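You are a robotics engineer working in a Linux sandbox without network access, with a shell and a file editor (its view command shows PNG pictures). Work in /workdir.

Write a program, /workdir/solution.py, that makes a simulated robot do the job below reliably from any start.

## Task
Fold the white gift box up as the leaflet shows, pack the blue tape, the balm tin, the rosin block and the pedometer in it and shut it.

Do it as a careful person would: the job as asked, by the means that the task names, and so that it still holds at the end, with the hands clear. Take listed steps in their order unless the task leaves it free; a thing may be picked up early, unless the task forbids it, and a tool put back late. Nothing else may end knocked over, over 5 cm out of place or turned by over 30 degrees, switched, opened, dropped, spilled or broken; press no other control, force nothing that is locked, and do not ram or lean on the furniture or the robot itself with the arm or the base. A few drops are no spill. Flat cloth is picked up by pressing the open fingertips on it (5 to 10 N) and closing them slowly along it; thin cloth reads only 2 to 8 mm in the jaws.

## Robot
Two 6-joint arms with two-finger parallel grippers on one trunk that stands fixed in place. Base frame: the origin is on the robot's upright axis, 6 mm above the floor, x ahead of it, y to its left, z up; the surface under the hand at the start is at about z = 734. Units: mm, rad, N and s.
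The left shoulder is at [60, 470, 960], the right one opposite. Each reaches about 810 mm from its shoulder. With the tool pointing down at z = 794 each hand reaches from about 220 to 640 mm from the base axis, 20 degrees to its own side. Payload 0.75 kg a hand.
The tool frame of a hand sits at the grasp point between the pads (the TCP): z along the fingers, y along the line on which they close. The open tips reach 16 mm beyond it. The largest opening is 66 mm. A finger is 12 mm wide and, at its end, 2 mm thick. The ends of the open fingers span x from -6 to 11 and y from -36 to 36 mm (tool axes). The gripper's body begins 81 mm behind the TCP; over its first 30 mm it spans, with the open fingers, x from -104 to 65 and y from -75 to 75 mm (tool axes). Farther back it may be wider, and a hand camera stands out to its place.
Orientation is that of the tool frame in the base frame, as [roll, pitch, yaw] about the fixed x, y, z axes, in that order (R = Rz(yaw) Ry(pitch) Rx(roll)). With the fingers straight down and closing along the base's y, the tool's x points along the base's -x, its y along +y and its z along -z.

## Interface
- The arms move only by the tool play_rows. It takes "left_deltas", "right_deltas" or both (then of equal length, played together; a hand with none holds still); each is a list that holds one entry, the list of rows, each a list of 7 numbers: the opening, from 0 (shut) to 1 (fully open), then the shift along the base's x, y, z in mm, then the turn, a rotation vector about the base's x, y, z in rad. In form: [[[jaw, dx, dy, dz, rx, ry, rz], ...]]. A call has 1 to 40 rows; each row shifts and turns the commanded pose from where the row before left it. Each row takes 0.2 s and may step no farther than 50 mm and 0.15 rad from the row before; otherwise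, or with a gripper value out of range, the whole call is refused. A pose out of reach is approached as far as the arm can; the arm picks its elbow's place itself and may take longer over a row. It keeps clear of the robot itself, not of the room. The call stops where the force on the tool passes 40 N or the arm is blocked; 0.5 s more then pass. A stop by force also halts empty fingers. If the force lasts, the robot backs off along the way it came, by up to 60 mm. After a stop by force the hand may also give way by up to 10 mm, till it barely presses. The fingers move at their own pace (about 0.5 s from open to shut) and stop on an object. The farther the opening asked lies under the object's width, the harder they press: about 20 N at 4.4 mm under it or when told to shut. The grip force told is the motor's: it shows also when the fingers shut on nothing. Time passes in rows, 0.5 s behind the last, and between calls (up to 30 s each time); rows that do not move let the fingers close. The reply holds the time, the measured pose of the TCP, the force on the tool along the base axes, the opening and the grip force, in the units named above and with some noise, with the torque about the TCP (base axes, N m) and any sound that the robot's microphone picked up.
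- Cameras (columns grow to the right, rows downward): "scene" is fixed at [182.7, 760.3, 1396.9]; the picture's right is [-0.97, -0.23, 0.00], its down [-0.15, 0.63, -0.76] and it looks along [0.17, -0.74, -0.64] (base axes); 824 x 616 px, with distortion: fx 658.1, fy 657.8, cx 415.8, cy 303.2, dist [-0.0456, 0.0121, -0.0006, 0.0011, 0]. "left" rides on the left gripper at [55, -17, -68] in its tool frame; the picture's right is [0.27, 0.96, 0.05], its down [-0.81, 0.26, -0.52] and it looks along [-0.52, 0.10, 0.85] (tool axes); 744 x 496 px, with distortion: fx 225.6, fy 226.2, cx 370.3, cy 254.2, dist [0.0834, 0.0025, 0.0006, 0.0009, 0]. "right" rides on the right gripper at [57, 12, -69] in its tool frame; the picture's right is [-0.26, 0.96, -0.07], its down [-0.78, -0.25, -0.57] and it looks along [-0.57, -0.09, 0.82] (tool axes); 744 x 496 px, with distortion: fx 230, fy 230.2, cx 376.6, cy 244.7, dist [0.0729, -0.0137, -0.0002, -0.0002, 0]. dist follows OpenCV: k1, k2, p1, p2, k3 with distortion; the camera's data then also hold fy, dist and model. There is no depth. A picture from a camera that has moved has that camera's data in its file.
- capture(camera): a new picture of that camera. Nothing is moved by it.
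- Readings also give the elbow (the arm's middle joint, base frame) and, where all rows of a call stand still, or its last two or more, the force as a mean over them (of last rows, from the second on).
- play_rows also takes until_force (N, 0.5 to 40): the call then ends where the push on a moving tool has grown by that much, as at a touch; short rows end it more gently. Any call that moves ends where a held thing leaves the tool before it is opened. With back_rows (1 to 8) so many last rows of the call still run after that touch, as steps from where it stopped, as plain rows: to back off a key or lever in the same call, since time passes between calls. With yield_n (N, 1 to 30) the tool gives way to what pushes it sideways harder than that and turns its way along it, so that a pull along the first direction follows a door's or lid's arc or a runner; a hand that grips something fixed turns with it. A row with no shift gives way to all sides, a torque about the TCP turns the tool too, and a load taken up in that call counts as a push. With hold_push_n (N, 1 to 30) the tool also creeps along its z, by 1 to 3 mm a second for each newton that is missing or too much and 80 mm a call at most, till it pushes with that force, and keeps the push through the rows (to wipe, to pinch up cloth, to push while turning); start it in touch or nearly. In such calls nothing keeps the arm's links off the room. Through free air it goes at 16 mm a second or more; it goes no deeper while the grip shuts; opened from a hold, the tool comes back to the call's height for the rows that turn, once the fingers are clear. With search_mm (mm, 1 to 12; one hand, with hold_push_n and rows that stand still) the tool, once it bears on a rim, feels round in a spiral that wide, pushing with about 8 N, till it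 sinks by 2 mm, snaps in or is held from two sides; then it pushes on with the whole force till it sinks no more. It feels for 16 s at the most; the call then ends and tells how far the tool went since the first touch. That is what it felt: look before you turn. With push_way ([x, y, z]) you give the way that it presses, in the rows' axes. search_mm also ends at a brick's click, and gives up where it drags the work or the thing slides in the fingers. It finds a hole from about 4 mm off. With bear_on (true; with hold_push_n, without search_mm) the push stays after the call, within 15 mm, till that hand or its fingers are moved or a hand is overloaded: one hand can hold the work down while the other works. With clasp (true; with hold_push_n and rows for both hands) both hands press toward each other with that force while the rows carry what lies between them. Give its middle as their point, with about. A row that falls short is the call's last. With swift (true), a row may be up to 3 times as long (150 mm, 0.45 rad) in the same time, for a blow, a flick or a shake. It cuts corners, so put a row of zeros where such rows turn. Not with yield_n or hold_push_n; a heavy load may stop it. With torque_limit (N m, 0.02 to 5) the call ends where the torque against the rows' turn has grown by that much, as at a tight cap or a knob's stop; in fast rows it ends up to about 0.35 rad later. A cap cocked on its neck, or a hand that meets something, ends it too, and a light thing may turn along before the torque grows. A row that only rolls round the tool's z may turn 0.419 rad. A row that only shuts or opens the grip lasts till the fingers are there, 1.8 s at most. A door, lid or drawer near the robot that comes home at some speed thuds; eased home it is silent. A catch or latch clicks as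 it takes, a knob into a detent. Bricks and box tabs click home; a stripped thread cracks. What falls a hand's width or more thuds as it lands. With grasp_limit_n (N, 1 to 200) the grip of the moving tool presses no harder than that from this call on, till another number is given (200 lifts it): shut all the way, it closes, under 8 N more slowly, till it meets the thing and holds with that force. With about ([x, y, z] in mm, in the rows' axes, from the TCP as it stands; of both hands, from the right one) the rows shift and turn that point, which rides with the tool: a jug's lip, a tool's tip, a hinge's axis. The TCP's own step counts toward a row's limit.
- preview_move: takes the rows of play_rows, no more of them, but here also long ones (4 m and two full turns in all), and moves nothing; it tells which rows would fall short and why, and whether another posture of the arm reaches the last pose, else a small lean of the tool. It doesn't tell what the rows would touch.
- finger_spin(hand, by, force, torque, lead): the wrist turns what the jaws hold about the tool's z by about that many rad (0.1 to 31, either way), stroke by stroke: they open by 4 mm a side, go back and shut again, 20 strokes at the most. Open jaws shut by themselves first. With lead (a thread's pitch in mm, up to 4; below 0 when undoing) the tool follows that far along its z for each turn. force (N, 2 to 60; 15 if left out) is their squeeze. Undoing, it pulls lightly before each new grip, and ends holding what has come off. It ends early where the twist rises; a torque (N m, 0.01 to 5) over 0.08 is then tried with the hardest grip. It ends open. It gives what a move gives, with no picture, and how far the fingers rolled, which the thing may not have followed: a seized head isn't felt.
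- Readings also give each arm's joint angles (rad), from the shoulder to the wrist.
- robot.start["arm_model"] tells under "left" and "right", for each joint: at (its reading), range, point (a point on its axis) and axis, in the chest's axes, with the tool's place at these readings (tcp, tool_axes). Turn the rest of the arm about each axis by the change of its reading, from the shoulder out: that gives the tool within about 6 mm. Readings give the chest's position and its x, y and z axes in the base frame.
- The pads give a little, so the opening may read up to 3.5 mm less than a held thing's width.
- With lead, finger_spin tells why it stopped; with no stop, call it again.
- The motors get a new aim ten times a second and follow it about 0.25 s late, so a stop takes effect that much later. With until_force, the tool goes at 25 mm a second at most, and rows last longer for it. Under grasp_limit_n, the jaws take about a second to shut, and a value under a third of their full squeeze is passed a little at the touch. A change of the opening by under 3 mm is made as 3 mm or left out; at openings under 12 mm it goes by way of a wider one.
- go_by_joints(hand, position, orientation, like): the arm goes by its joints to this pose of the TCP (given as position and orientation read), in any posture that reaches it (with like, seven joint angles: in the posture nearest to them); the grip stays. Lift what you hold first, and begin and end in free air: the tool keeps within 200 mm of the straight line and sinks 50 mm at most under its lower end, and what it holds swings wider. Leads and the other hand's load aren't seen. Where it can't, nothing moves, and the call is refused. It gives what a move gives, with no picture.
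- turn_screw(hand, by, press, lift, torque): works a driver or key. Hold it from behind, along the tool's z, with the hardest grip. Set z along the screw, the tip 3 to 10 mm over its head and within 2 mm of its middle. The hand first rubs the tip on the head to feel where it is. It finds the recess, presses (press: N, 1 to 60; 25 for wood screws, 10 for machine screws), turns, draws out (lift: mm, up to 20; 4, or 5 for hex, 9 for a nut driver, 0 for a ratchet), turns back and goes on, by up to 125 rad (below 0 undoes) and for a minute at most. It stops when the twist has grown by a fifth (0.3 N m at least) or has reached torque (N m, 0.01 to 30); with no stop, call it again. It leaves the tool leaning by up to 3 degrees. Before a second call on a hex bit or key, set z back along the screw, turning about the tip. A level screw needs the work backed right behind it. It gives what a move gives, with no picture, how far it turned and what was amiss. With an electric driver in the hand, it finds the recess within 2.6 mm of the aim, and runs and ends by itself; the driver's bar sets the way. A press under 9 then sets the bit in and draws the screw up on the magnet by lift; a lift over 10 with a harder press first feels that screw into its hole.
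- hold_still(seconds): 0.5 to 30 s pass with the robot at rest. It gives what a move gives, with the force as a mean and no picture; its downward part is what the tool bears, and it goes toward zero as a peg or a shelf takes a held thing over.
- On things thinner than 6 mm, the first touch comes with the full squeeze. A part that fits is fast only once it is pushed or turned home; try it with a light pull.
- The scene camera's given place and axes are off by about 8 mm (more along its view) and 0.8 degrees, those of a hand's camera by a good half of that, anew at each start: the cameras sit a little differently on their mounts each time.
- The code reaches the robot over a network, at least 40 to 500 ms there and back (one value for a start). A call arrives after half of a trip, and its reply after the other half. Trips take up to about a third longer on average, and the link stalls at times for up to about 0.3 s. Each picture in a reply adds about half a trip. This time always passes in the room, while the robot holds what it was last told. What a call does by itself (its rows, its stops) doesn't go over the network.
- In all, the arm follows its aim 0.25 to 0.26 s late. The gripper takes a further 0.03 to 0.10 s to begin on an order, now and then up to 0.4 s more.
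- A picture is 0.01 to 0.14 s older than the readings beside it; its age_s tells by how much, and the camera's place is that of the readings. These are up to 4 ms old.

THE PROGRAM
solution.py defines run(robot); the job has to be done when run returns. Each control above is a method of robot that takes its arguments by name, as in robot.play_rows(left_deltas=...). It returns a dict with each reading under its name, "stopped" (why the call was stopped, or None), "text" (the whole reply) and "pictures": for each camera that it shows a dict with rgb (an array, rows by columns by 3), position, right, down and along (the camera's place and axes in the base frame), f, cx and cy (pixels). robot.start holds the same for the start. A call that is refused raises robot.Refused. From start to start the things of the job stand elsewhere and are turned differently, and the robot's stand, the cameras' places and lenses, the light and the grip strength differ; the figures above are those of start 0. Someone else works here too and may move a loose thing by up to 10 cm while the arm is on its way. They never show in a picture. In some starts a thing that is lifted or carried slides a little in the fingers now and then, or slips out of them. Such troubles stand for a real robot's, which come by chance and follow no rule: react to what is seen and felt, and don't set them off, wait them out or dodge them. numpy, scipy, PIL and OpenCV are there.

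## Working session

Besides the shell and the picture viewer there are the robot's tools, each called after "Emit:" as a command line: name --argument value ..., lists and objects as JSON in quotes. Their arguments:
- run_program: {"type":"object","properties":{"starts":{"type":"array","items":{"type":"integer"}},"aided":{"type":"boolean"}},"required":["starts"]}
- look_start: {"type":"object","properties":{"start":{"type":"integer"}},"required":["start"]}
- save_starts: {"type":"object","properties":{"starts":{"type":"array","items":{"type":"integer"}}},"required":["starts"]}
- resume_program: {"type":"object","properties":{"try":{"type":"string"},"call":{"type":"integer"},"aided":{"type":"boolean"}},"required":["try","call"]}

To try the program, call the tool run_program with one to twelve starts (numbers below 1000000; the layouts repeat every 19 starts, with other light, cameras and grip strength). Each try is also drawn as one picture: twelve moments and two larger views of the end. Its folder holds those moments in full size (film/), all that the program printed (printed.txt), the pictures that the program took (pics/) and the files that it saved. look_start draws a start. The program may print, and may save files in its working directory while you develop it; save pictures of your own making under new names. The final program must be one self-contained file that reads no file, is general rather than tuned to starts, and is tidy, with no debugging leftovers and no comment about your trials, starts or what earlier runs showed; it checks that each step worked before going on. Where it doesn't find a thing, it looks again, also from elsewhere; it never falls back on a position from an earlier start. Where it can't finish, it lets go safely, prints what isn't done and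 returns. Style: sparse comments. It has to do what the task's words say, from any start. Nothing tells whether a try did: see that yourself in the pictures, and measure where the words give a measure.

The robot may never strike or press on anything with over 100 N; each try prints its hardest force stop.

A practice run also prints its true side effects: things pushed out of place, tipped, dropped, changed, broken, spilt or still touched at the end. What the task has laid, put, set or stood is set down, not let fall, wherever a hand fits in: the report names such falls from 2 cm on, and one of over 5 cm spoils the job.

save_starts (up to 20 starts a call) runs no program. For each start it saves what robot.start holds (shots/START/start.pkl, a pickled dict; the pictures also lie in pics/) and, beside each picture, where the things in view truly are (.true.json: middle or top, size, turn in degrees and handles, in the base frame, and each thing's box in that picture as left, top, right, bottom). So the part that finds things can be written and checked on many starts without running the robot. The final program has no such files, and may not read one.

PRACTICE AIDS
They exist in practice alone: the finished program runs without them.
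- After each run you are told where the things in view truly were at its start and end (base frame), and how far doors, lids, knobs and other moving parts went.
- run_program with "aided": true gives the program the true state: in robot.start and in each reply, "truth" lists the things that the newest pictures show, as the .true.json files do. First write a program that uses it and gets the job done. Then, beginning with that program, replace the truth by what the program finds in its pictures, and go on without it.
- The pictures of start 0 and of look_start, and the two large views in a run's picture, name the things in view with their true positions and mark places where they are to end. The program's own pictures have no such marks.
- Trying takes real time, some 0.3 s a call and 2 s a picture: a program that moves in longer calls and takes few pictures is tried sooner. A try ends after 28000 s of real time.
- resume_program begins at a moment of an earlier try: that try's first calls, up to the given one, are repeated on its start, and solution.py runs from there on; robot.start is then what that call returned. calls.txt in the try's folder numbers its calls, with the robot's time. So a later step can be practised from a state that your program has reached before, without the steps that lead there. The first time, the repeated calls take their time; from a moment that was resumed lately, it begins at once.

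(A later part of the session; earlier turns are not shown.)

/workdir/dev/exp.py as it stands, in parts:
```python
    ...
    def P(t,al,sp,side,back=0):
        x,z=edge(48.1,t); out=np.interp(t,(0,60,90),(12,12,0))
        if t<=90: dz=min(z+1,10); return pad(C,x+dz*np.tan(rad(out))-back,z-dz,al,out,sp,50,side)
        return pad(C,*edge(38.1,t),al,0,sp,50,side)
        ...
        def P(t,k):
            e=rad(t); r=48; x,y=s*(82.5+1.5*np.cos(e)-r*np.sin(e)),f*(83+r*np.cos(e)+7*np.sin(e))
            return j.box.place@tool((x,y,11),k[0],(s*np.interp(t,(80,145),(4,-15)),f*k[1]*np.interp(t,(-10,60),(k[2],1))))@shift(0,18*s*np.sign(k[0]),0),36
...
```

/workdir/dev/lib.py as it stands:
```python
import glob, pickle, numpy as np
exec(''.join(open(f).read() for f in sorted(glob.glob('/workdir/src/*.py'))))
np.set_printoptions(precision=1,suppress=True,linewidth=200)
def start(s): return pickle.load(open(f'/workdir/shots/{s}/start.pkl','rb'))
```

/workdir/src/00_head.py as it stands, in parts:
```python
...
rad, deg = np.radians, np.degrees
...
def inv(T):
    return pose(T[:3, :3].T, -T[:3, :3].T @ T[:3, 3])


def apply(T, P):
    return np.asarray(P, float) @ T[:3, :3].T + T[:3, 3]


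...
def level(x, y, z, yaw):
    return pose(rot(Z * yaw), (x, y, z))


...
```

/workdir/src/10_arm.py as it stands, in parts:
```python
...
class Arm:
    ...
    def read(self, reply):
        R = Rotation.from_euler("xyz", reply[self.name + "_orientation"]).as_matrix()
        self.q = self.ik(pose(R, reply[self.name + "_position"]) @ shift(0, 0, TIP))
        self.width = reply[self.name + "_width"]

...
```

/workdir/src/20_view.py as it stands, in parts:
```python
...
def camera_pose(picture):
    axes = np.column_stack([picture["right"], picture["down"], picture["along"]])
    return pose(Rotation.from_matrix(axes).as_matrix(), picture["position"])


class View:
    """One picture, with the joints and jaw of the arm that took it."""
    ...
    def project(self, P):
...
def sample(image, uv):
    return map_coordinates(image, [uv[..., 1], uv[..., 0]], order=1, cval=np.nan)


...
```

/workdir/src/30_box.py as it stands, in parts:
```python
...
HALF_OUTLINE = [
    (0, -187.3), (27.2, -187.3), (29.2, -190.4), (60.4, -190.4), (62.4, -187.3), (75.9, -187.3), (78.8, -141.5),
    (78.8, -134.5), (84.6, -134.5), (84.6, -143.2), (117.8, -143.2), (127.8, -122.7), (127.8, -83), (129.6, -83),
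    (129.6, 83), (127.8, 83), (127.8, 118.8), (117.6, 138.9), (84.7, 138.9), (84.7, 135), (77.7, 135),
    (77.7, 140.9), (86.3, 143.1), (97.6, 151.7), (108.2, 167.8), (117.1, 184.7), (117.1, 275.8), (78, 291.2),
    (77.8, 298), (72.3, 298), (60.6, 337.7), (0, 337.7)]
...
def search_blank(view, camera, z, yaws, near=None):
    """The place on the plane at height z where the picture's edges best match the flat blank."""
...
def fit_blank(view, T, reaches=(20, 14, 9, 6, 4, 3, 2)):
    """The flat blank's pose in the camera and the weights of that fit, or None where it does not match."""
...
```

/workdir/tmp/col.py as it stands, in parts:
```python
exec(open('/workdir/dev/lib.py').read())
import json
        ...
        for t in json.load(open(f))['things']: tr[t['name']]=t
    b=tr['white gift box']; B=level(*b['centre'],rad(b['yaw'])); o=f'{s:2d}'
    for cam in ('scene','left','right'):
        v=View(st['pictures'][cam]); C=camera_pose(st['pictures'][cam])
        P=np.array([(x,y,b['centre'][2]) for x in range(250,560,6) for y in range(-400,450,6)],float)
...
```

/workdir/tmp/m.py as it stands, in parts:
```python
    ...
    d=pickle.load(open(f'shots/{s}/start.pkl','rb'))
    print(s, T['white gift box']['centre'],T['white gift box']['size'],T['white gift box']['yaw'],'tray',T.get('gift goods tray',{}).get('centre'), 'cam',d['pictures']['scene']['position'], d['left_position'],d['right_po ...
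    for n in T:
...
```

View /workdir/tmp/a.png

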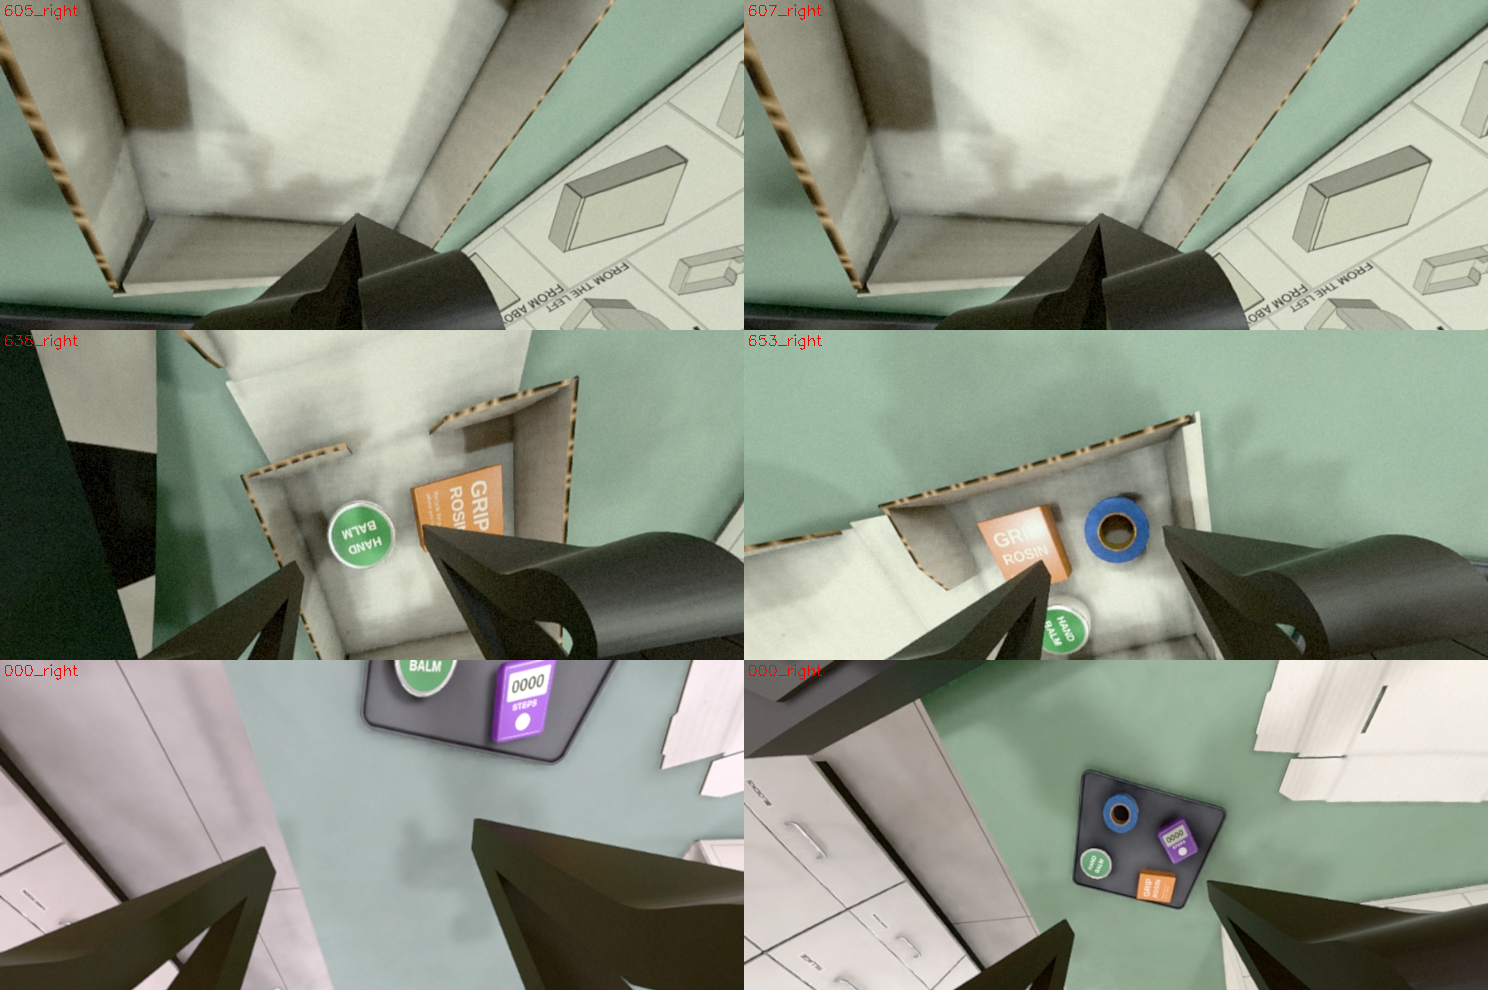

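```bash
cd /workdir && cat >> dev/lib.py <<'EOF'
import json
def truth(s):
    tr={}
    for f in glob.glob(f'/workdir/shots/{s}/pics/*.true.json'):
        for t in json.load(open(f))['things']: tr[t['name']]=t
    tr.setdefault('gift goods tray',dict(centre=[503,-223,tr['white gift box']['centre'][2]+4],yaw=0))
    return tr
EOF
cat > tmp/top.py <<'EOF'
exec(open('/workdir/dev/lib.py').read())
o=[]
for s in range(19):
    st=start(s); tr=truth(s); b=tr['white gift box']; B=level(*b['centre'],rad(b['yaw']))
    v=View(st['pictures']['scene']); C=camera_pose(st['pictures']['scene'])
    f=fit_blank(v,inv(C)@search_blank(v,C,742,rad(np.arange(-60,60,4))))
    if f: C=B@inv(f[0])
    else: print(s,'no fit')
    xs,ys=np.meshgrid(np.arange(850,100,-4.),np.arange(650,-550,-4.),indexing='ij')
    uv=v.project(apply(inv(C),np.stack([xs,ys,xs*0+B[2,3]],-1)))
    im=np.nan_to_num(np.stack([sample(v.rgb[...,i],uv) for i in (2,1,0)],-1)).astype(np.uint8).copy()
    px=lambda P:np.int32(np.c_[(650-P[:,1])/4,(850-P[:,0])/4])
    H=np.insert(np.array(HALF_OUTLINE),2,0,1); H=np.vstack([H,H[::-1]*(-1,1,1)])
    cv2.polylines(im,[px(apply(level(385,90,0,rad(8)),H))],True,(0,0,255))
    t=tr['gift goods tray']; cv2.polylines(im,[px(apply(level(*t['centre'],rad(t['yaw'])),[(85,100,0),(-85,100,0),(-85,-100,0),(85,-100,0)]))],True,(0,255,255))
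    cv2.putText(im,str(s),(3,15),0,0.5,(0,0,255),2); o.append(im)
o.append(o[0]*0); cv2.imwrite('tmp/a.png',np.vstack([np.hstack(o[i:i+5]) for i in range(0,20,5)]))
EOF
python3 tmp/top.py
```

```text
(no output)
```

View /workdir/tmp/a.png

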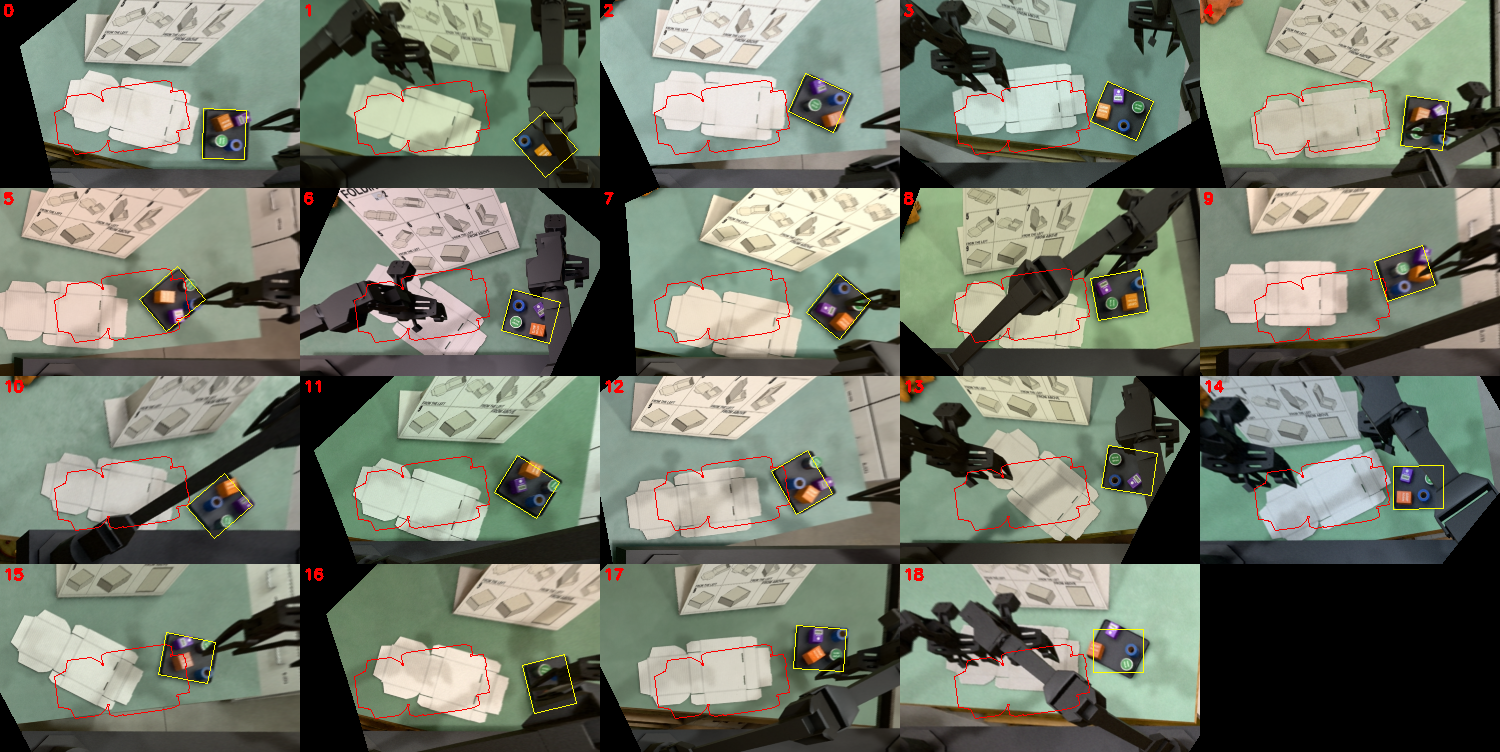

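```bash
cd /workdir && ls && wc -l src/*.py dev/*.py
```

```text
dev
pics
runs
shots
solution.py
src
start0
tmp
   95 src/00_head.py
  251 src/10_arm.py
   98 src/20_view.py
  111 src/30_box.py
   56 src/40_survey.py
  135 src/45_room.py
   91 src/50_job.py
   12 dev/build.py
   21 dev/ed.py
  209 dev/exp.py
  209 dev/exp_ok058.py
   61 dev/exp_old1.py
   63 dev/exp_old2.py
   39 dev/flat.py
   92 dev/harness.py
   27 dev/kin0.py
   28 dev/kin1.py
   11 dev/lib.py
   18 dev/mock.py
   32 dev/probe.py
   28 dev/station.py
   11 dev/util.py
 1698 total
```

```bash
cd /workdir && cat src/00_head.py src/10_arm.py
```

```text
"""Fold a flat mailer box, pack four goods in it and shut it, with two soft arms."""
import re
from itertools import product

import cv2
import numpy as np
from scipy.ndimage import map_coordinates
from scipy.spatial.distance import cdist
from scipy.spatial.transform import Rotation

X, Y, Z = np.eye(3)
HANDS = ("left", "right")
rad, deg = np.radians, np.degrees


class Failed(Exception):
    """A step could not be done."""


# ---------------------------------------------------------------- geometry

def vec(*v):
    return np.array(v, float)


def norm(v):
    return np.linalg.norm(v, axis=-1)


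def unit(v):
    v = np.asarray(v, float)
    return v / np.maximum(norm(v), 1e-9)[..., None]


def rot(w):
    return cv2.Rodrigues(np.asarray(w, float))[0]


def rotvec(R):
    return Rotation.from_matrix(R).as_rotvec()


def pose(R=np.eye(3), p=(0, 0, 0)):
    T = np.eye(4)
    T[:3, :3], T[:3, 3] = R, p
    return T


def shift(*p):
    return pose(p=p)


def twist(x):
    return pose(rot(x[:3]), x[3:6])


def untwist(T):
    return np.r_[rotvec(T[:3, :3]), T[:3, 3]]


def inv(T):
    return pose(T[:3, :3].T, -T[:3, :3].T @ T[:3, 3])


def apply(T, P):
    return np.asarray(P, float) @ T[:3, :3].T + T[:3, 3]


def turn(point, axis, degrees):
    R = rot(np.asarray(axis, float) * rad(degrees))
    return pose(R, point - R @ point)


def level(x, y, z, yaw):
    return pose(rot(Z * yaw), (x, y, z))


def heading(T):
    return np.arctan2(T[1, 0], T[0, 0])


def blend(A, B, t):
    R = rot(rotvec(B[:3, :3] @ A[:3, :3].T) * t) @ A[:3, :3]
    return pose(R, A[:3, 3] + (B[:3, 3] - A[:3, 3]) * t)


def gap(A, B):
    return norm(B[:3, 3] - A[:3, 3]), norm(rotvec(B[:3, :3] @ A[:3, :3].T))


def tool(p, spin=0, lean=(0, 0)):
    """Fingertips at p, pointing down. The jaws close along y turned by spin degrees;
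    the hand's body leans toward +x and +y by the two lean angles."""
    return pose(rot(rad([-lean[1], lean[0], 0])) @ rot(Z * rad(spin)) @ rot(Y * np.pi), p)


# ---------------------------------------------------------------- arms

UPPER, FORE, HAND, BEND = 305.85, 300.0, 215.74, 0.19595
TIP = 16.0
OPEN = 66.0
FREE = np.zeros(6)
DEAD_BAND = vec(3, 19, 7, 2.5, 6, 4) * 1e-3
STIFFNESS = vec(300, 265, 227, 78, 37, 30)
SAG = vec(0, -3.4, -2.6, -3, -3, 0) * 1e-3


class Arm:
    """Kinematics, calibration and friction model of one arm. Poses are those of the fingertips."""

    busy = False

    def __init__(self, name, start):
        model = start["arm_model"][name]
        self.name = name
        self.side = 1 if name == "left" else -1
        self.shoulder = np.add(model["point"][1], start["chest position"])
        self.limits = np.array(model["range"])[[0, 1, 3, 4, 5, 6]] + [0.07, -0.07]
        self.limits[2], self.limits[4, 0] = (0.42, 2.62), 0.16
        self.offset = np.zeros(6)
        self.read(start)
        self.bracket = inv(self.fk(self.q)) @ camera_pose(start["pictures"][name])
        self.mount = np.zeros(6)
        self.jaw = self.width
        # How each joint lags its aim: by a dead band, by sag under weight, and by a drifting rest.
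        self.servo = np.r_[DEAD_BAND, SAG, np.zeros(6)]
        self.servo_cov = np.diag(np.r_[0.2 * DEAD_BAND, SAG * [0, 0.15, 0.4, 1, 1, 0], np.zeros(6)] ** 2)
        self.lose_aim()

    def read(self, reply):
        R = Rotation.from_euler("xyz", reply[self.name + "_orientation"]).as_matrix()
        self.q = self.ik(pose(R, reply[self.name + "_position"]) @ shift(0, 0, TIP))
        self.width = reply[self.name + "_width"]

    def lose_aim(self):
        self.goal, self.way, self.force, self.synced = self.q, np.zeros(6), FREE, False
        self.aim = self.fk(self.q + self.lag_terms(self.q) @ self.servo)

    def chain(self, q):
        A = rot(Z * q[0])
        elbow = self.shoulder + A @ rot(Y * (q[1] + BEND))[:, 2] * UPPER
        B = A @ rot(Y * (q[1] + q[2]))
        wrist = elbow + B[:, 2] * FORE
        C = B @ rot(Z * q[3])
        R = C @ rot(Y * q[4]) @ rot(Z * q[5])
        axes = np.array([Z, A[:, 1], A[:, 1], B[:, 2], C[:, 1], R[:, 2]])
        points = np.array([self.shoulder, self.shoulder, elbow, wrist, wrist, wrist])
        return pose(R, wrist + R[:, 2] * HAND), axes, points

    def fk(self, q):
        return self.chain(q)[0]

    def ik(self, T):
        w = T[:3, 3] - T[:3, 2] * HAND - self.shoulder
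        d = min(norm(w), UPPER + FORE - 1e-3)
        waist, slope = np.arctan2(w[1], w[0]), np.arccos(w[2] / norm(w))
        upper = slope - np.arccos((UPPER ** 2 + d * d - FORE ** 2) / (2 * UPPER * d)) - BEND
        fore = slope + np.arccos((FORE ** 2 + d * d - UPPER ** 2) / (2 * FORE * d))
        M = (rot(Z * waist) @ rot(Y * fore)).T @ T[:3, :3]
        return vec(waist, upper, fore - upper, np.arctan2(M[1, 2], M[0, 2]),
                   np.arccos(np.clip(M[2, 2], -1, 1)), np.arctan2(M[2, 1], -M[2, 0]))

    def joints(self, T):
        return self.ik(T) - self.offset

    def margin(self, q):
        return min((q - self.limits[:, 0]).min(), (self.limits[:, 1] - q).min())

    @property
    def rest(self):
        return tool((330, 300 * self.side, 1020), -30 * self.side)

    @property
    def at(self):
        return self.fk(self.q + self.offset)

    @property
    def target(self):
        return self.fk(self.goal + self.offset)

    def lag_terms(self, q):
        T, axes, points = self.chain(q)
        weights = ((2, 7.8, (points[1] + 2 * points[2]) / 3), (3, 7.4, 0.4 * points[2] + 0.6 * points[3]),
                   (6, 7.0, apply(T, (-20, 0, -121))))
        load = sum((np.arange(6) < joints) * (axes * np.cross(middle - points, -Z * weight)).sum(1) / 1000
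                   for joints, weight, middle in weights)
        return np.hstack([np.diag(self.way), np.diag(load), np.eye(6)])

    def strain(self, q, force):
        """How far the joints' goals lie beyond q when the fingertips exert this force and torque (N mm)."""
        T, axes, points = self.chain(q)
        return (np.c_[np.cross(axes, T[:3, 3] - points), axes] / 1000 / STIFFNESS[:, None]) @ force

    @property
    def push(self):
        """The force at the fingertips, from how far the joints are held back."""
        held = self.goal + self.strain(self.goal, self.force) - self.q
        return np.linalg.lstsq(self.strain(self.q, np.eye(6, 3)), held, rcond=None)[0]

    def learn_lag(self, moved):
        self.servo_cov[12:, 12:] += np.eye(6) * (0.0004 + 0.001 * min(moved, 0.5)) ** 2
        sliding = abs(self.way) > 0.99
        H = self.lag_terms(self.q)[sliding]
        miss = (self.ik(self.aim) - self.q)[sliding] - H @ self.servo
        S = H @ self.servo_cov @ H.T + np.eye(len(H)) * 0.0025 ** 2
        gain = self.servo_cov @ H.T @ np.linalg.inv(S)
        self.servo += gain @ miss
        self.servo_cov -= gain @ H @ self.servo_cov

    def aims(self, q, force):
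        """Aims that bring the joints to q; where a joint reverses, its dead band is taken up first."""
        old, new, before = self.goal + self.strain(self.goal, self.force), q + self.strain(q, force), self.way
        self.way = np.clip(before + (new - old) / 0.0004, -1, 1)
        reverses = (abs(self.way - before) * DEAD_BAND).max() > 0.009
        steps = [old, new] if reverses and abs(new - old).max() < 0.05 else [new]
        self.goal, self.force = q, force
        return [self.fk(s + self.lag_terms(s) @ self.servo) for s in steps]

    def row(self, T, jaw):
        A, B = self.aim @ shift(0, 0, -TIP), T @ shift(0, 0, -TIP)
        self.aim, self.jaw = T, jaw
        return np.r_[np.clip(jaw / OPEN, 0, 1), B[:3, 3] - A[:3, 3], rotvec(B[:3, :3] @ A[:3, :3].T)].tolist()

    def line(self, stops, step):
        """Samples along straight lines through stops: a pose, or with it a jaw and a force to exert."""
        last, samples = (self.target, self.jaw, self.force), []
        for stop in stops:
            stop = stop if isinstance(stop, tuple) else (stop,)
            stop += (None, last[1], FREE)[len(stop):]
            stop = stop[0], stop[1], np.r_[stop[2], FREE][:6]
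            mm, angle = gap(last[0], stop[0])
            n = int(max(mm / step, angle / min(0.1, step * 0.02), abs(stop[1] - last[1]) / step / 2,
                        norm((stop[2] - last[2])[:3]) / 4, 0.01) + 0.999)
            samples += [(self.joints(blend(last[0], stop[0], t)), last[1] + (stop[1] - last[1]) * t,
                         last[2] + (stop[2] - last[2]) * t) for t in np.arange(1, n + 1) / n]
            last = stop
        return samples

    def sweep(self, ways, jaw):
        samples = []
        for a, b in zip([self.goal] + ways, ways):
            n = int(max(abs(b - a).max() / 0.11, gap(self.fk(a), self.fk(b))[0] / 28) + 0.99)
            samples += [a + (b - a) * t for t in np.arange(1, n + 1) / max(n, 1)]
        samples = [self.goal] + samples + [ways[-1]]
        samples[-2] = 0.3 * samples[max(-3, -len(samples))] + 0.7 * ways[-1]
        return [(q, jaw, FREE) for q in samples[1:]]

class Rig:
    """Plays joint paths on the robot."""

    def __init__(self, robot):
        self.robot = robot
        self.left, self.right = self.arms = [Arm(name, robot.start) for name in HANDS]
        self.sounds = []

    def play(self, paths, free=True, **options):
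        for arm, path in paths.items():
            if min(arm.margin(q) for q, *_ in path) < min(0, arm.margin(arm.goal)) - 0.02:
                raise Failed(f"a pose is out of the {arm.name} arm's reach")
        began = {arm: arm.goal for arm in paths}
        ahead, last = [], {arm: arm.aim for arm in paths}
        for i in range(max(map(len, paths.values())) + 1):
            now = {arm: path[min(i, len(path) - 1)] for arm, path in paths.items()}
            aims = {arm: arm.aims(*now[arm][::2]) for arm in paths}
            for k in range(-max(map(len, aims.values())), 0):
                last = {arm: a[k] if len(a) >= -k else last[arm] for arm, a in aims.items()}
                ahead.append({arm: (last[arm], now[arm][1]) for arm in paths})
        while ahead:
            ahead = self.send(self.in_short_steps(ahead), options)
        for arm in paths:
            if free and arm.synced:
                arm.learn_lag(abs(arm.goal - began[arm]).max())

    def move(self, arm, *stops, step=12, free=True, **options):
        self.play({arm: arm.line(stops, step)}, free, **options)

    def work(self, arm, *stops, step=3, **options):
        self.move(arm, *stops, step=step, free=False, **options)

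    def swing(self, arm, ways, jaw):
        self.play({arm: arm.sweep(ways, jaw)}, arm.synced)
        if not arm.synced:
            self.sync(arm)

    def settle(self, arm, within=1.5):
        goal = arm.goal
        for _ in range(3):
            if gap(arm.at, arm.target)[0] < within:
                break
            arm.goal = np.where(abs(goal - arm.q) > 0.0015, arm.q, goal)
            self.play({arm: [(goal, arm.jaw, arm.force)]})

    def grip(self, arm, jaw, **options):
        """Shut the jaws at rest; open them with a slight rise, which keeps the robot's aim where it is."""
        q = arm.joints(shift(0, 0, 0.8) @ arm.target) if jaw > arm.jaw else arm.goal
        self.play({arm: [(arm.goal + (q - arm.goal) * t, jaw, arm.force) for t in (0.4, 0.7, 1)]}, False, **options)

    def press(self, arm, force):
        self.work(arm, (arm.target, arm.jaw, force))

    def sync(self, arm):
        self.anchor(arm)
        if arm.synced:
            arm.goal, arm.way = arm.q, np.zeros(6)

    def send(self, aims, options):
        """Play aims and give back those still to do: card that snaps through in the jaws ends a call early."""
        rows = {arm.name + "_deltas": [[arm.row(*aim[arm]) for aim in aims[:40]]] for arm in aims[0]}
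        reply = self.robot.play_rows(**rows, **options)
        for arm in self.arms:
            arm.read(reply)
        self.sounds += [line for line in reply["text"].splitlines() if "click" in line or "thud" in line]
        snapped = re.search(r"row (\d+) \((\w+) hand\): the held thing left", reply["text"])
        if snapped:
            rest = [{**{arm: (arm.aim, arm.jaw) for arm in self.arms}, **aim} for aim in aims[int(snapped[1]) - 1:]]
            for arm in self.arms:
                arm.aim, arm.synced = arm.fk(arm.q), False
            self.anchor(self.arms[HANDS.index(snapped[2])])
            return [{a: (blend(a.aim, T, t), jaw) for a, (T, jaw) in rest[0].items()} for t in (0.4, 0.7)] + rest
        if reply["stopped"]:
            for arm in self.arms:
                arm.lose_aim()
            raise Failed(f"a move was cut short ({reply['stopped']})")
        for arm in self.arms:
            if f"{arm.name} hand out of reach" in reply["text"]:
                arm.aim, arm.synced = arm.fk(arm.q + arm.lag_terms(arm.q) @ arm.servo), False
        return aims[40:]

    def anchor(self, arm):
        """Rows are relative, so give the robot one absolute aim. It refuses close to the other hand."""
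        T = arm.aim @ shift(0, 0, -TIP)
        angles = Rotation.from_matrix(T[:3, :3]).as_euler("xyz")
        try:
            arm.read(self.robot.go_by_joints(hand=arm.name, position=T[:3, 3].tolist(), orientation=angles.tolist()))
            arm.synced = True
        except self.robot.Refused:
            arm.synced = False

    def in_short_steps(self, aims):
        steps, last = [], {arm: arm.aim for arm in self.arms}
        for aim in aims:
            n = int(max((gap(last[arm], T) / vec(42, 0.145)).max() for arm, (T, _) in aim.items())) + 1
            steps += [{arm: (blend(last[arm], T, (i + 1) / n), jaw) for arm, (T, jaw) in aim.items()} for i in range(n)]
            last = {arm: T for arm, (T, _) in aim.items()}
        return steps
```

```bash
cd /workdir && cat src/20_view.py src/30_box.py src/40_survey.py
```

```text
# ---------------------------------------------------------------- pictures

def camera_pose(picture):
    axes = np.column_stack([picture["right"], picture["down"], picture["along"]])
    return pose(Rotation.from_matrix(axes).as_matrix(), picture["position"])


class View:
    """One picture, with the joints and jaw of the arm that took it."""

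    def __init__(self, picture, arm=None):
        self.rgb = cv2.GaussianBlur(np.asarray(picture["rgb"], np.float32), (0, 0), 0.7)
        self.red = self.rgb[..., 0]
        self.focal = vec(picture["f"], picture.get("fy", picture["f"]))
        self.centre = vec(picture["cx"], picture["cy"])
        self.dist = np.asarray(picture.get("dist", np.zeros(5)), float)
        self.arm = arm
        if arm:
            self.q, self.width = arm.q, arm.width

    def project(self, P):
        k1, k2, p1, p2, k3 = self.dist
        flat = P[..., :2] / np.maximum(P[..., 2:], 1e-3)
        x, y = np.moveaxis(flat, -1, 0)
        r2 = x * x + y * y
        k = 1 + r2 * (k1 + r2 * (k2 + r2 * k3))
        bent = np.stack([x * k + 2 * p1 * x * y + p2 * (r2 + 2 * x * x),
                         y * k + p1 * (r2 + 2 * y * y) + 2 * p2 * x * y], -1)
        return np.where(r2[..., None] < 4, bent, np.clip(flat, -20, 20) * 2) * self.focal + self.centre

    def rays(self, uv):
        bent = (np.asarray(uv, float).reshape(-1, 1, 2) - self.centre) / self.focal
        flat = cv2.undistortPointsIter(bent, np.eye(3), self.dist, None, None, (cv2.TERM_CRITERIA_COUNT, 20, 0))
        return np.column_stack([flat[:, 0], np.ones(len(flat))])


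def sample(image, uv):
    return map_coordinates(image, [uv[..., 1], uv[..., 0]], order=1, cval=np.nan)


def edge_normals(view, P, along, outward):
    uv = view.project(P)
    n = unit(view.project(P + 0.1 * along) - uv)[:, ::-1] * [-1, 1]
    return uv, n * np.sign((n * (view.project(P + 0.1 * outward) - uv)).sum(1))[:, None]


def seek_edges(image, uv, n, reach, darkest=0):
    """The steepest fall in brightness along each normal: found, and where."""
    k = np.arange(-reach - 1, reach + 1.01, 0.5)
    v = sample(image, uv[:, None] + n[:, None] * k[:, None])
    fall = np.nan_to_num(v[:, :-4] - v[:, 4:])
    lit = (v > darkest).astype(np.uint8)
    fall *= cv2.erode(lit, np.ones((1, 15), np.uint8))[:, 2:-2]
    j = (fall * np.exp(-0.5 * (k[2:-2] / reach) ** 2)).argmax(1)
    found = (j > 0) & (j < fall.shape[1] - 1)
    a, b, c = (fall[np.arange(len(j)), np.clip(j + i, 0, fall.shape[1] - 1)] for i in (-1, 0, 1))
    at = k[j + 2] + np.clip(0.25 * (c - a) / np.maximum(2 * b - a - c, 1e-3), -0.75, 0.75)
    return found & (b > 16), uv + n * at[:, None]


def edge_points(segments, spacing):
    """Points, and directions there, spread along line segments."""
    points, along = [], []
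    for a, b in segments:
        n = int(norm(b - a) / spacing)
        for t in (np.arange(n) + 0.5) / max(n, 1):
            points.append(a + (b - a) * t)
            along.append(unit(b - a))
    return np.array(points), np.array(along)


def solve(miss, x, spread, soft, rounds=3):
    """Robust least squares with a prior of the given spread around zero. Gives x, misses and Jacobian."""
    for _ in range(rounds):
        r = miss(x)
        J = np.column_stack([miss(x + step) - r for step in np.diag(spread * 1e-3)]) * 1e3
        w = 1 / (soft ** 2 + r ** 2)
        x = x - spread * np.linalg.solve(J.T * w @ J + np.eye(len(x)), J.T @ (w * r) + x / spread)
    return x, miss(x), J / spread


def fit_edges(view, image, T, edges, reaches, spread, darkest=0):
    """Refine T, a rigid shape's pose in the camera. Also gives the fit's weights and the points that agree."""
    P, along, outward = edges
    x = np.zeros(6)
    for reach in reaches:
        M = twist(x) @ T
        uv, n = edge_normals(view, apply(M, P), along @ M[:3, :3].T, outward @ M[:3, :3].T)
        ok, seen = seek_edges(image, uv, n, reach, darkest)

        def miss(x):
            return ((view.project(apply(twist(x) @ T, P[ok])) - seen[ok]) * n[ok]).sum(1)

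        x, r, J = solve(miss, x, spread, max(reach / 5, 0.6))
    ok[ok] = close = abs(r) < 0.9
    return twist(x) @ T, J[close].T @ J[close], ok


# ---------------------------------------------------------------- the box

# Box frame: origin in the middle of the floor panel, y toward the lid. Outlines are given for x > 0.
CARD = 3.0
HALF_OUTLINE = [
    (0, -187.3), (27.2, -187.3), (29.2, -190.4), (60.4, -190.4), (62.4, -187.3), (75.9, -187.3), (78.8, -141.5),
    (78.8, -134.5), (84.6, -134.5), (84.6, -143.2), (117.8, -143.2), (127.8, -122.7), (127.8, -83), (129.6, -83),
    (129.6, 83), (127.8, 83), (127.8, 118.8), (117.6, 138.9), (84.7, 138.9), (84.7, 135), (77.7, 135),
    (77.7, 140.9), (86.3, 143.1), (97.6, 151.7), (108.2, 167.8), (117.1, 184.7), (117.1, 275.8), (78, 291.2),
    (77.8, 298), (72.3, 298), (60.6, 337.7), (0, 337.7)]
HALF_SLOT = [(26.6, -82), (26.6, -77.8), (63, -77.8), (63, -82), (26.6, -82)]

# Panel: its parent, a point on its crease, the way it lies from there, and its outline.
PANELS = {"floor": (None, (0, 0), (0, 1), [(81.5, -86.6), (81.5, 86.6)]),
          "front": ("floor", (0, -86.6), (0, -1), [(83, -134.6), (83, -86.6)]),
          "top": ("front", (0, -134.6), (0, -1), [(78.8, -141.5), (78.8, -134.6)]),
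          "inner": ("top", (0, -141.5), (0, -1), [(75.9, -187.3), (78.8, -141.5)]),
          "back": ("floor", (0, 86.6), (0, 1), [(81.5, 86.6), (81.5, 134.4)]),
          "lid": ("back", (0, 134.4), (0, 1), [(77.6, 134.4), (77.6, 297.5)]),
          "flap": ("lid", (0, 297.5), (0, 1), [(72.3, 297.5), (60.6, 337.7)])}
for *_, half in PANELS.values():
    half += [(-x, y) for x, y in half[::-1]]
for hand, s in zip(HANDS, (-1, 1)):
    for name, parent, (x, y), (u, v), outline in (
            ("side", "floor", (81.5, 0), (1, 0), [(81.5, -83), (129.6, -83), (129.6, 83), (81.5, 83)]),
            ("front ear", hand + " side", (106, -83.1), (0, -1), [(84.6, -83)] + HALF_OUTLINE[9:13]),
            ("back ear", hand + " side", (106, 83.2), (0, 1), HALF_OUTLINE[15:19] + [(84.7, 83)]),
            ("wing", "lid", (77.6, 230), (1, 0), HALF_OUTLINE[21:28])):
        PANELS[f"{hand} {name}"] = parent, (s * x, y), (s * u, v), [(s * x, y) for x, y in outline[::s]]


def grid(outline):
    outline = np.array(outline, float)
    rim = np.vstack([np.linspace(a, b, int(norm(b - a) / 14) + 2) for a, b in zip(outline, np.roll(outline, 1, 0))])
    rings = np.linspace(0, 1, int(np.ptp(outline, axis=0).min() / 30) + 2)[1:]
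    return np.insert(np.vstack([rim.mean(0) + (rim - rim.mean(0)) * k for k in rings]), 2, 0, 1)


GRIDS = {name: grid(panel[3]) for name, panel in PANELS.items()}


def crease(name):
    """Frame on a panel's crease in the flat blank: x points away from the panel, z up."""
    _, point, way, _ = PANELS[name]
    return level(*point, 0, np.arctan2(-way[1], -way[0]))


class Box:
    """Where the box is and how far each crease is folded, in degrees."""

    def __init__(self, place, angles=None):
        self.place = place
        self.angles = dict(angles or dict.fromkeys(PANELS, 0.0))

    def frame(self, name):
        """Takes a panel's points from the flat blank to where they are now."""
        parent, point, way, _ = PANELS[name]
        if parent is None:
            return self.place
        return self.frame(parent) @ turn(vec(*point, 0), (way[1], -way[0], 0), self.angles[name])

    def crease(self, name):
        return self.frame(PANELS[name][0]) @ crease(name)

    def balls(self, names=PANELS):
        P = np.vstack([apply(self.frame(name), GRIDS[name]) for name in names])
        return np.c_[P, np.full(len(P), 3.0)]


def blank_edges():
    lines = [np.insert(np.array(line, float), 2, CARD / 2, 1) for line in (HALF_OUTLINE, HALF_SLOT)]
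    lines += [line[::-1] * [-1, 1, 1] for line in lines]
    P, along = edge_points([(a, b) for line in lines for a, b in zip(line, line[1:]) if norm(b - a) > 9], 2.5)
    return P, along, np.cross(along, Z)


BLANK = blank_edges()


def search_blank(view, camera, z, yaws, near=None):
    """The place on the plane at height z where the picture's edges best match the flat blank."""
    cell, half = 4.0, 90
    xs, ys = np.meshgrid(np.arange(0, 900, cell), np.arange(-700, 900, cell), indexing="ij")
    top = sample(view.red, view.project(apply(inv(camera), np.stack([xs, ys, xs * 0 + z], -1))))
    top = np.log(np.where(top > 40, top, np.nan))
    slope = np.nan_to_num(np.stack(np.gradient(top), -1))
    slope = cv2.GaussianBlur((slope / np.hypot(norm(slope), 0.12)[..., None]).astype(np.float32), (0, 0), 2)
    slope = cv2.copyMakeBorder(slope, half, half, half, half, cv2.BORDER_CONSTANT)
    allowed = True if near is None else np.hypot(xs - near[0], ys - near[1]) < 70
    best = []
    for yaw in yaws:
        R = rot(Z * yaw)
        shape = np.zeros((2 * half + 1, 2 * half + 1, 2), np.float32)
        i, j = np.round(BLANK[0] @ R.T / cell).astype(int).T[:2] + half
        np.add.at(shape, (i, j), -(BLANK[2] @ R.T)[:, :2])
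        score = cv2.matchTemplate(slope, shape, cv2.TM_CCORR) * allowed
        k = score.argmax()
        best.append((score.flat[k], xs.flat[k], ys.flat[k], z, yaw))
    return level(*max(best)[1:])


def fit_blank(view, T, reaches=(20, 14, 9, 6, 4, 3, 2)):
    """The flat blank's pose in the camera and the weights of that fit, or None where it does not match."""
    T, weights, ok = fit_edges(view, view.red, T, BLANK, reaches, vec(0.05, 0.05, 0.05, 20, 20, 20), darkest=35)
    if ok.sum() < 200:
        return None
    uv = view.project(apply(T, BLANK[0]))
    lit = sample(cv2.erode(view.red, np.ones((7, 7))), uv) > 45
    return (T, weights) if (ok & lit).sum() > 0.6 * lit.sum() else None


# ---------------------------------------------------------------- calibration

class Survey:
    """Calibrates joints and cameras against pictures of the flat blank and touches on it."""

    ARM_SPREAD = np.r_[[0.03] * 3, [0.06] * 3, [0.007] * 3, 4, 4, 6]
    SCENE_SPREAD = np.r_[[0.015] * 3, 10, 10, 20]
    PLAY = np.diag(vec(0.002, 0.002, 0.002, 0.5, 0.5, 0.4) ** 2)

    def __init__(self, rig):
        self.arms = rig.arms
        self.scene_given = camera_pose(rig.robot.start["pictures"]["scene"])
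        self.scene = self.scene_given
        self.places, self.sightings, self.touches = [], [], []
        self.z = 742.0

    @property
    def box(self):
        x, y, yaw = self.places[-1]
        return level(x, y, self.z, yaw)

    def camera(self, arm, q=None):
        if arm is None:
            return self.scene
        return arm.fk((arm.q if q is None else q) + arm.offset) @ arm.bracket @ twist(arm.mount)

    def new_place(self, T):
        self.places.append(vec(T[0, 3], T[1, 3], heading(T)))

    def add(self, view, T, weights):
        cov = np.linalg.inv(weights / 4 + np.eye(6) * 1e-6) + self.PLAY
        q = view.q if view.arm else None
        self.sightings.append((view.arm, q, len(self.places) - 1, inv(T), np.linalg.cholesky(np.linalg.inv(cov)).T))
        self.adjust()

    def adjust(self):
        places, z = np.array(self.places), self.z

        def miss(x):
            for arm, part in zip(self.arms, x[:24].reshape(2, 12)):
                arm.offset, arm.mount = part[:6], part[6:]
            self.scene = self.scene_given @ twist(x[24:30])
            self.z = z + x[30]
            self.places = list(places + x[31:].reshape(-1, 3))
            boxes = [level(p[0], p[1], self.z, p[2]) for p in self.places]
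            seen = [W @ untwist(inv(self.camera(arm, q)) @ boxes[i] @ T) for arm, q, i, T, W in self.sightings]
            felt = [(arm.fk(q + arm.offset)[2, 3] - self.z - CARD / 2) / 0.3 for arm, q in self.touches]
            return np.concatenate(seen + [felt])

        x = np.concatenate([np.r_[a.offset, a.mount] for a in self.arms]
                           + [untwist(inv(self.scene_given) @ self.scene), np.zeros(1 + places.size)])
        spread = np.r_[self.ARM_SPREAD, self.ARM_SPREAD, self.SCENE_SPREAD, 20, [50, 50, 0.2] * len(places)]
        for soft in (12, 4, 1.5):
            x, self.misses, _ = solve(miss, x, spread * 1.5, soft, 2)
```

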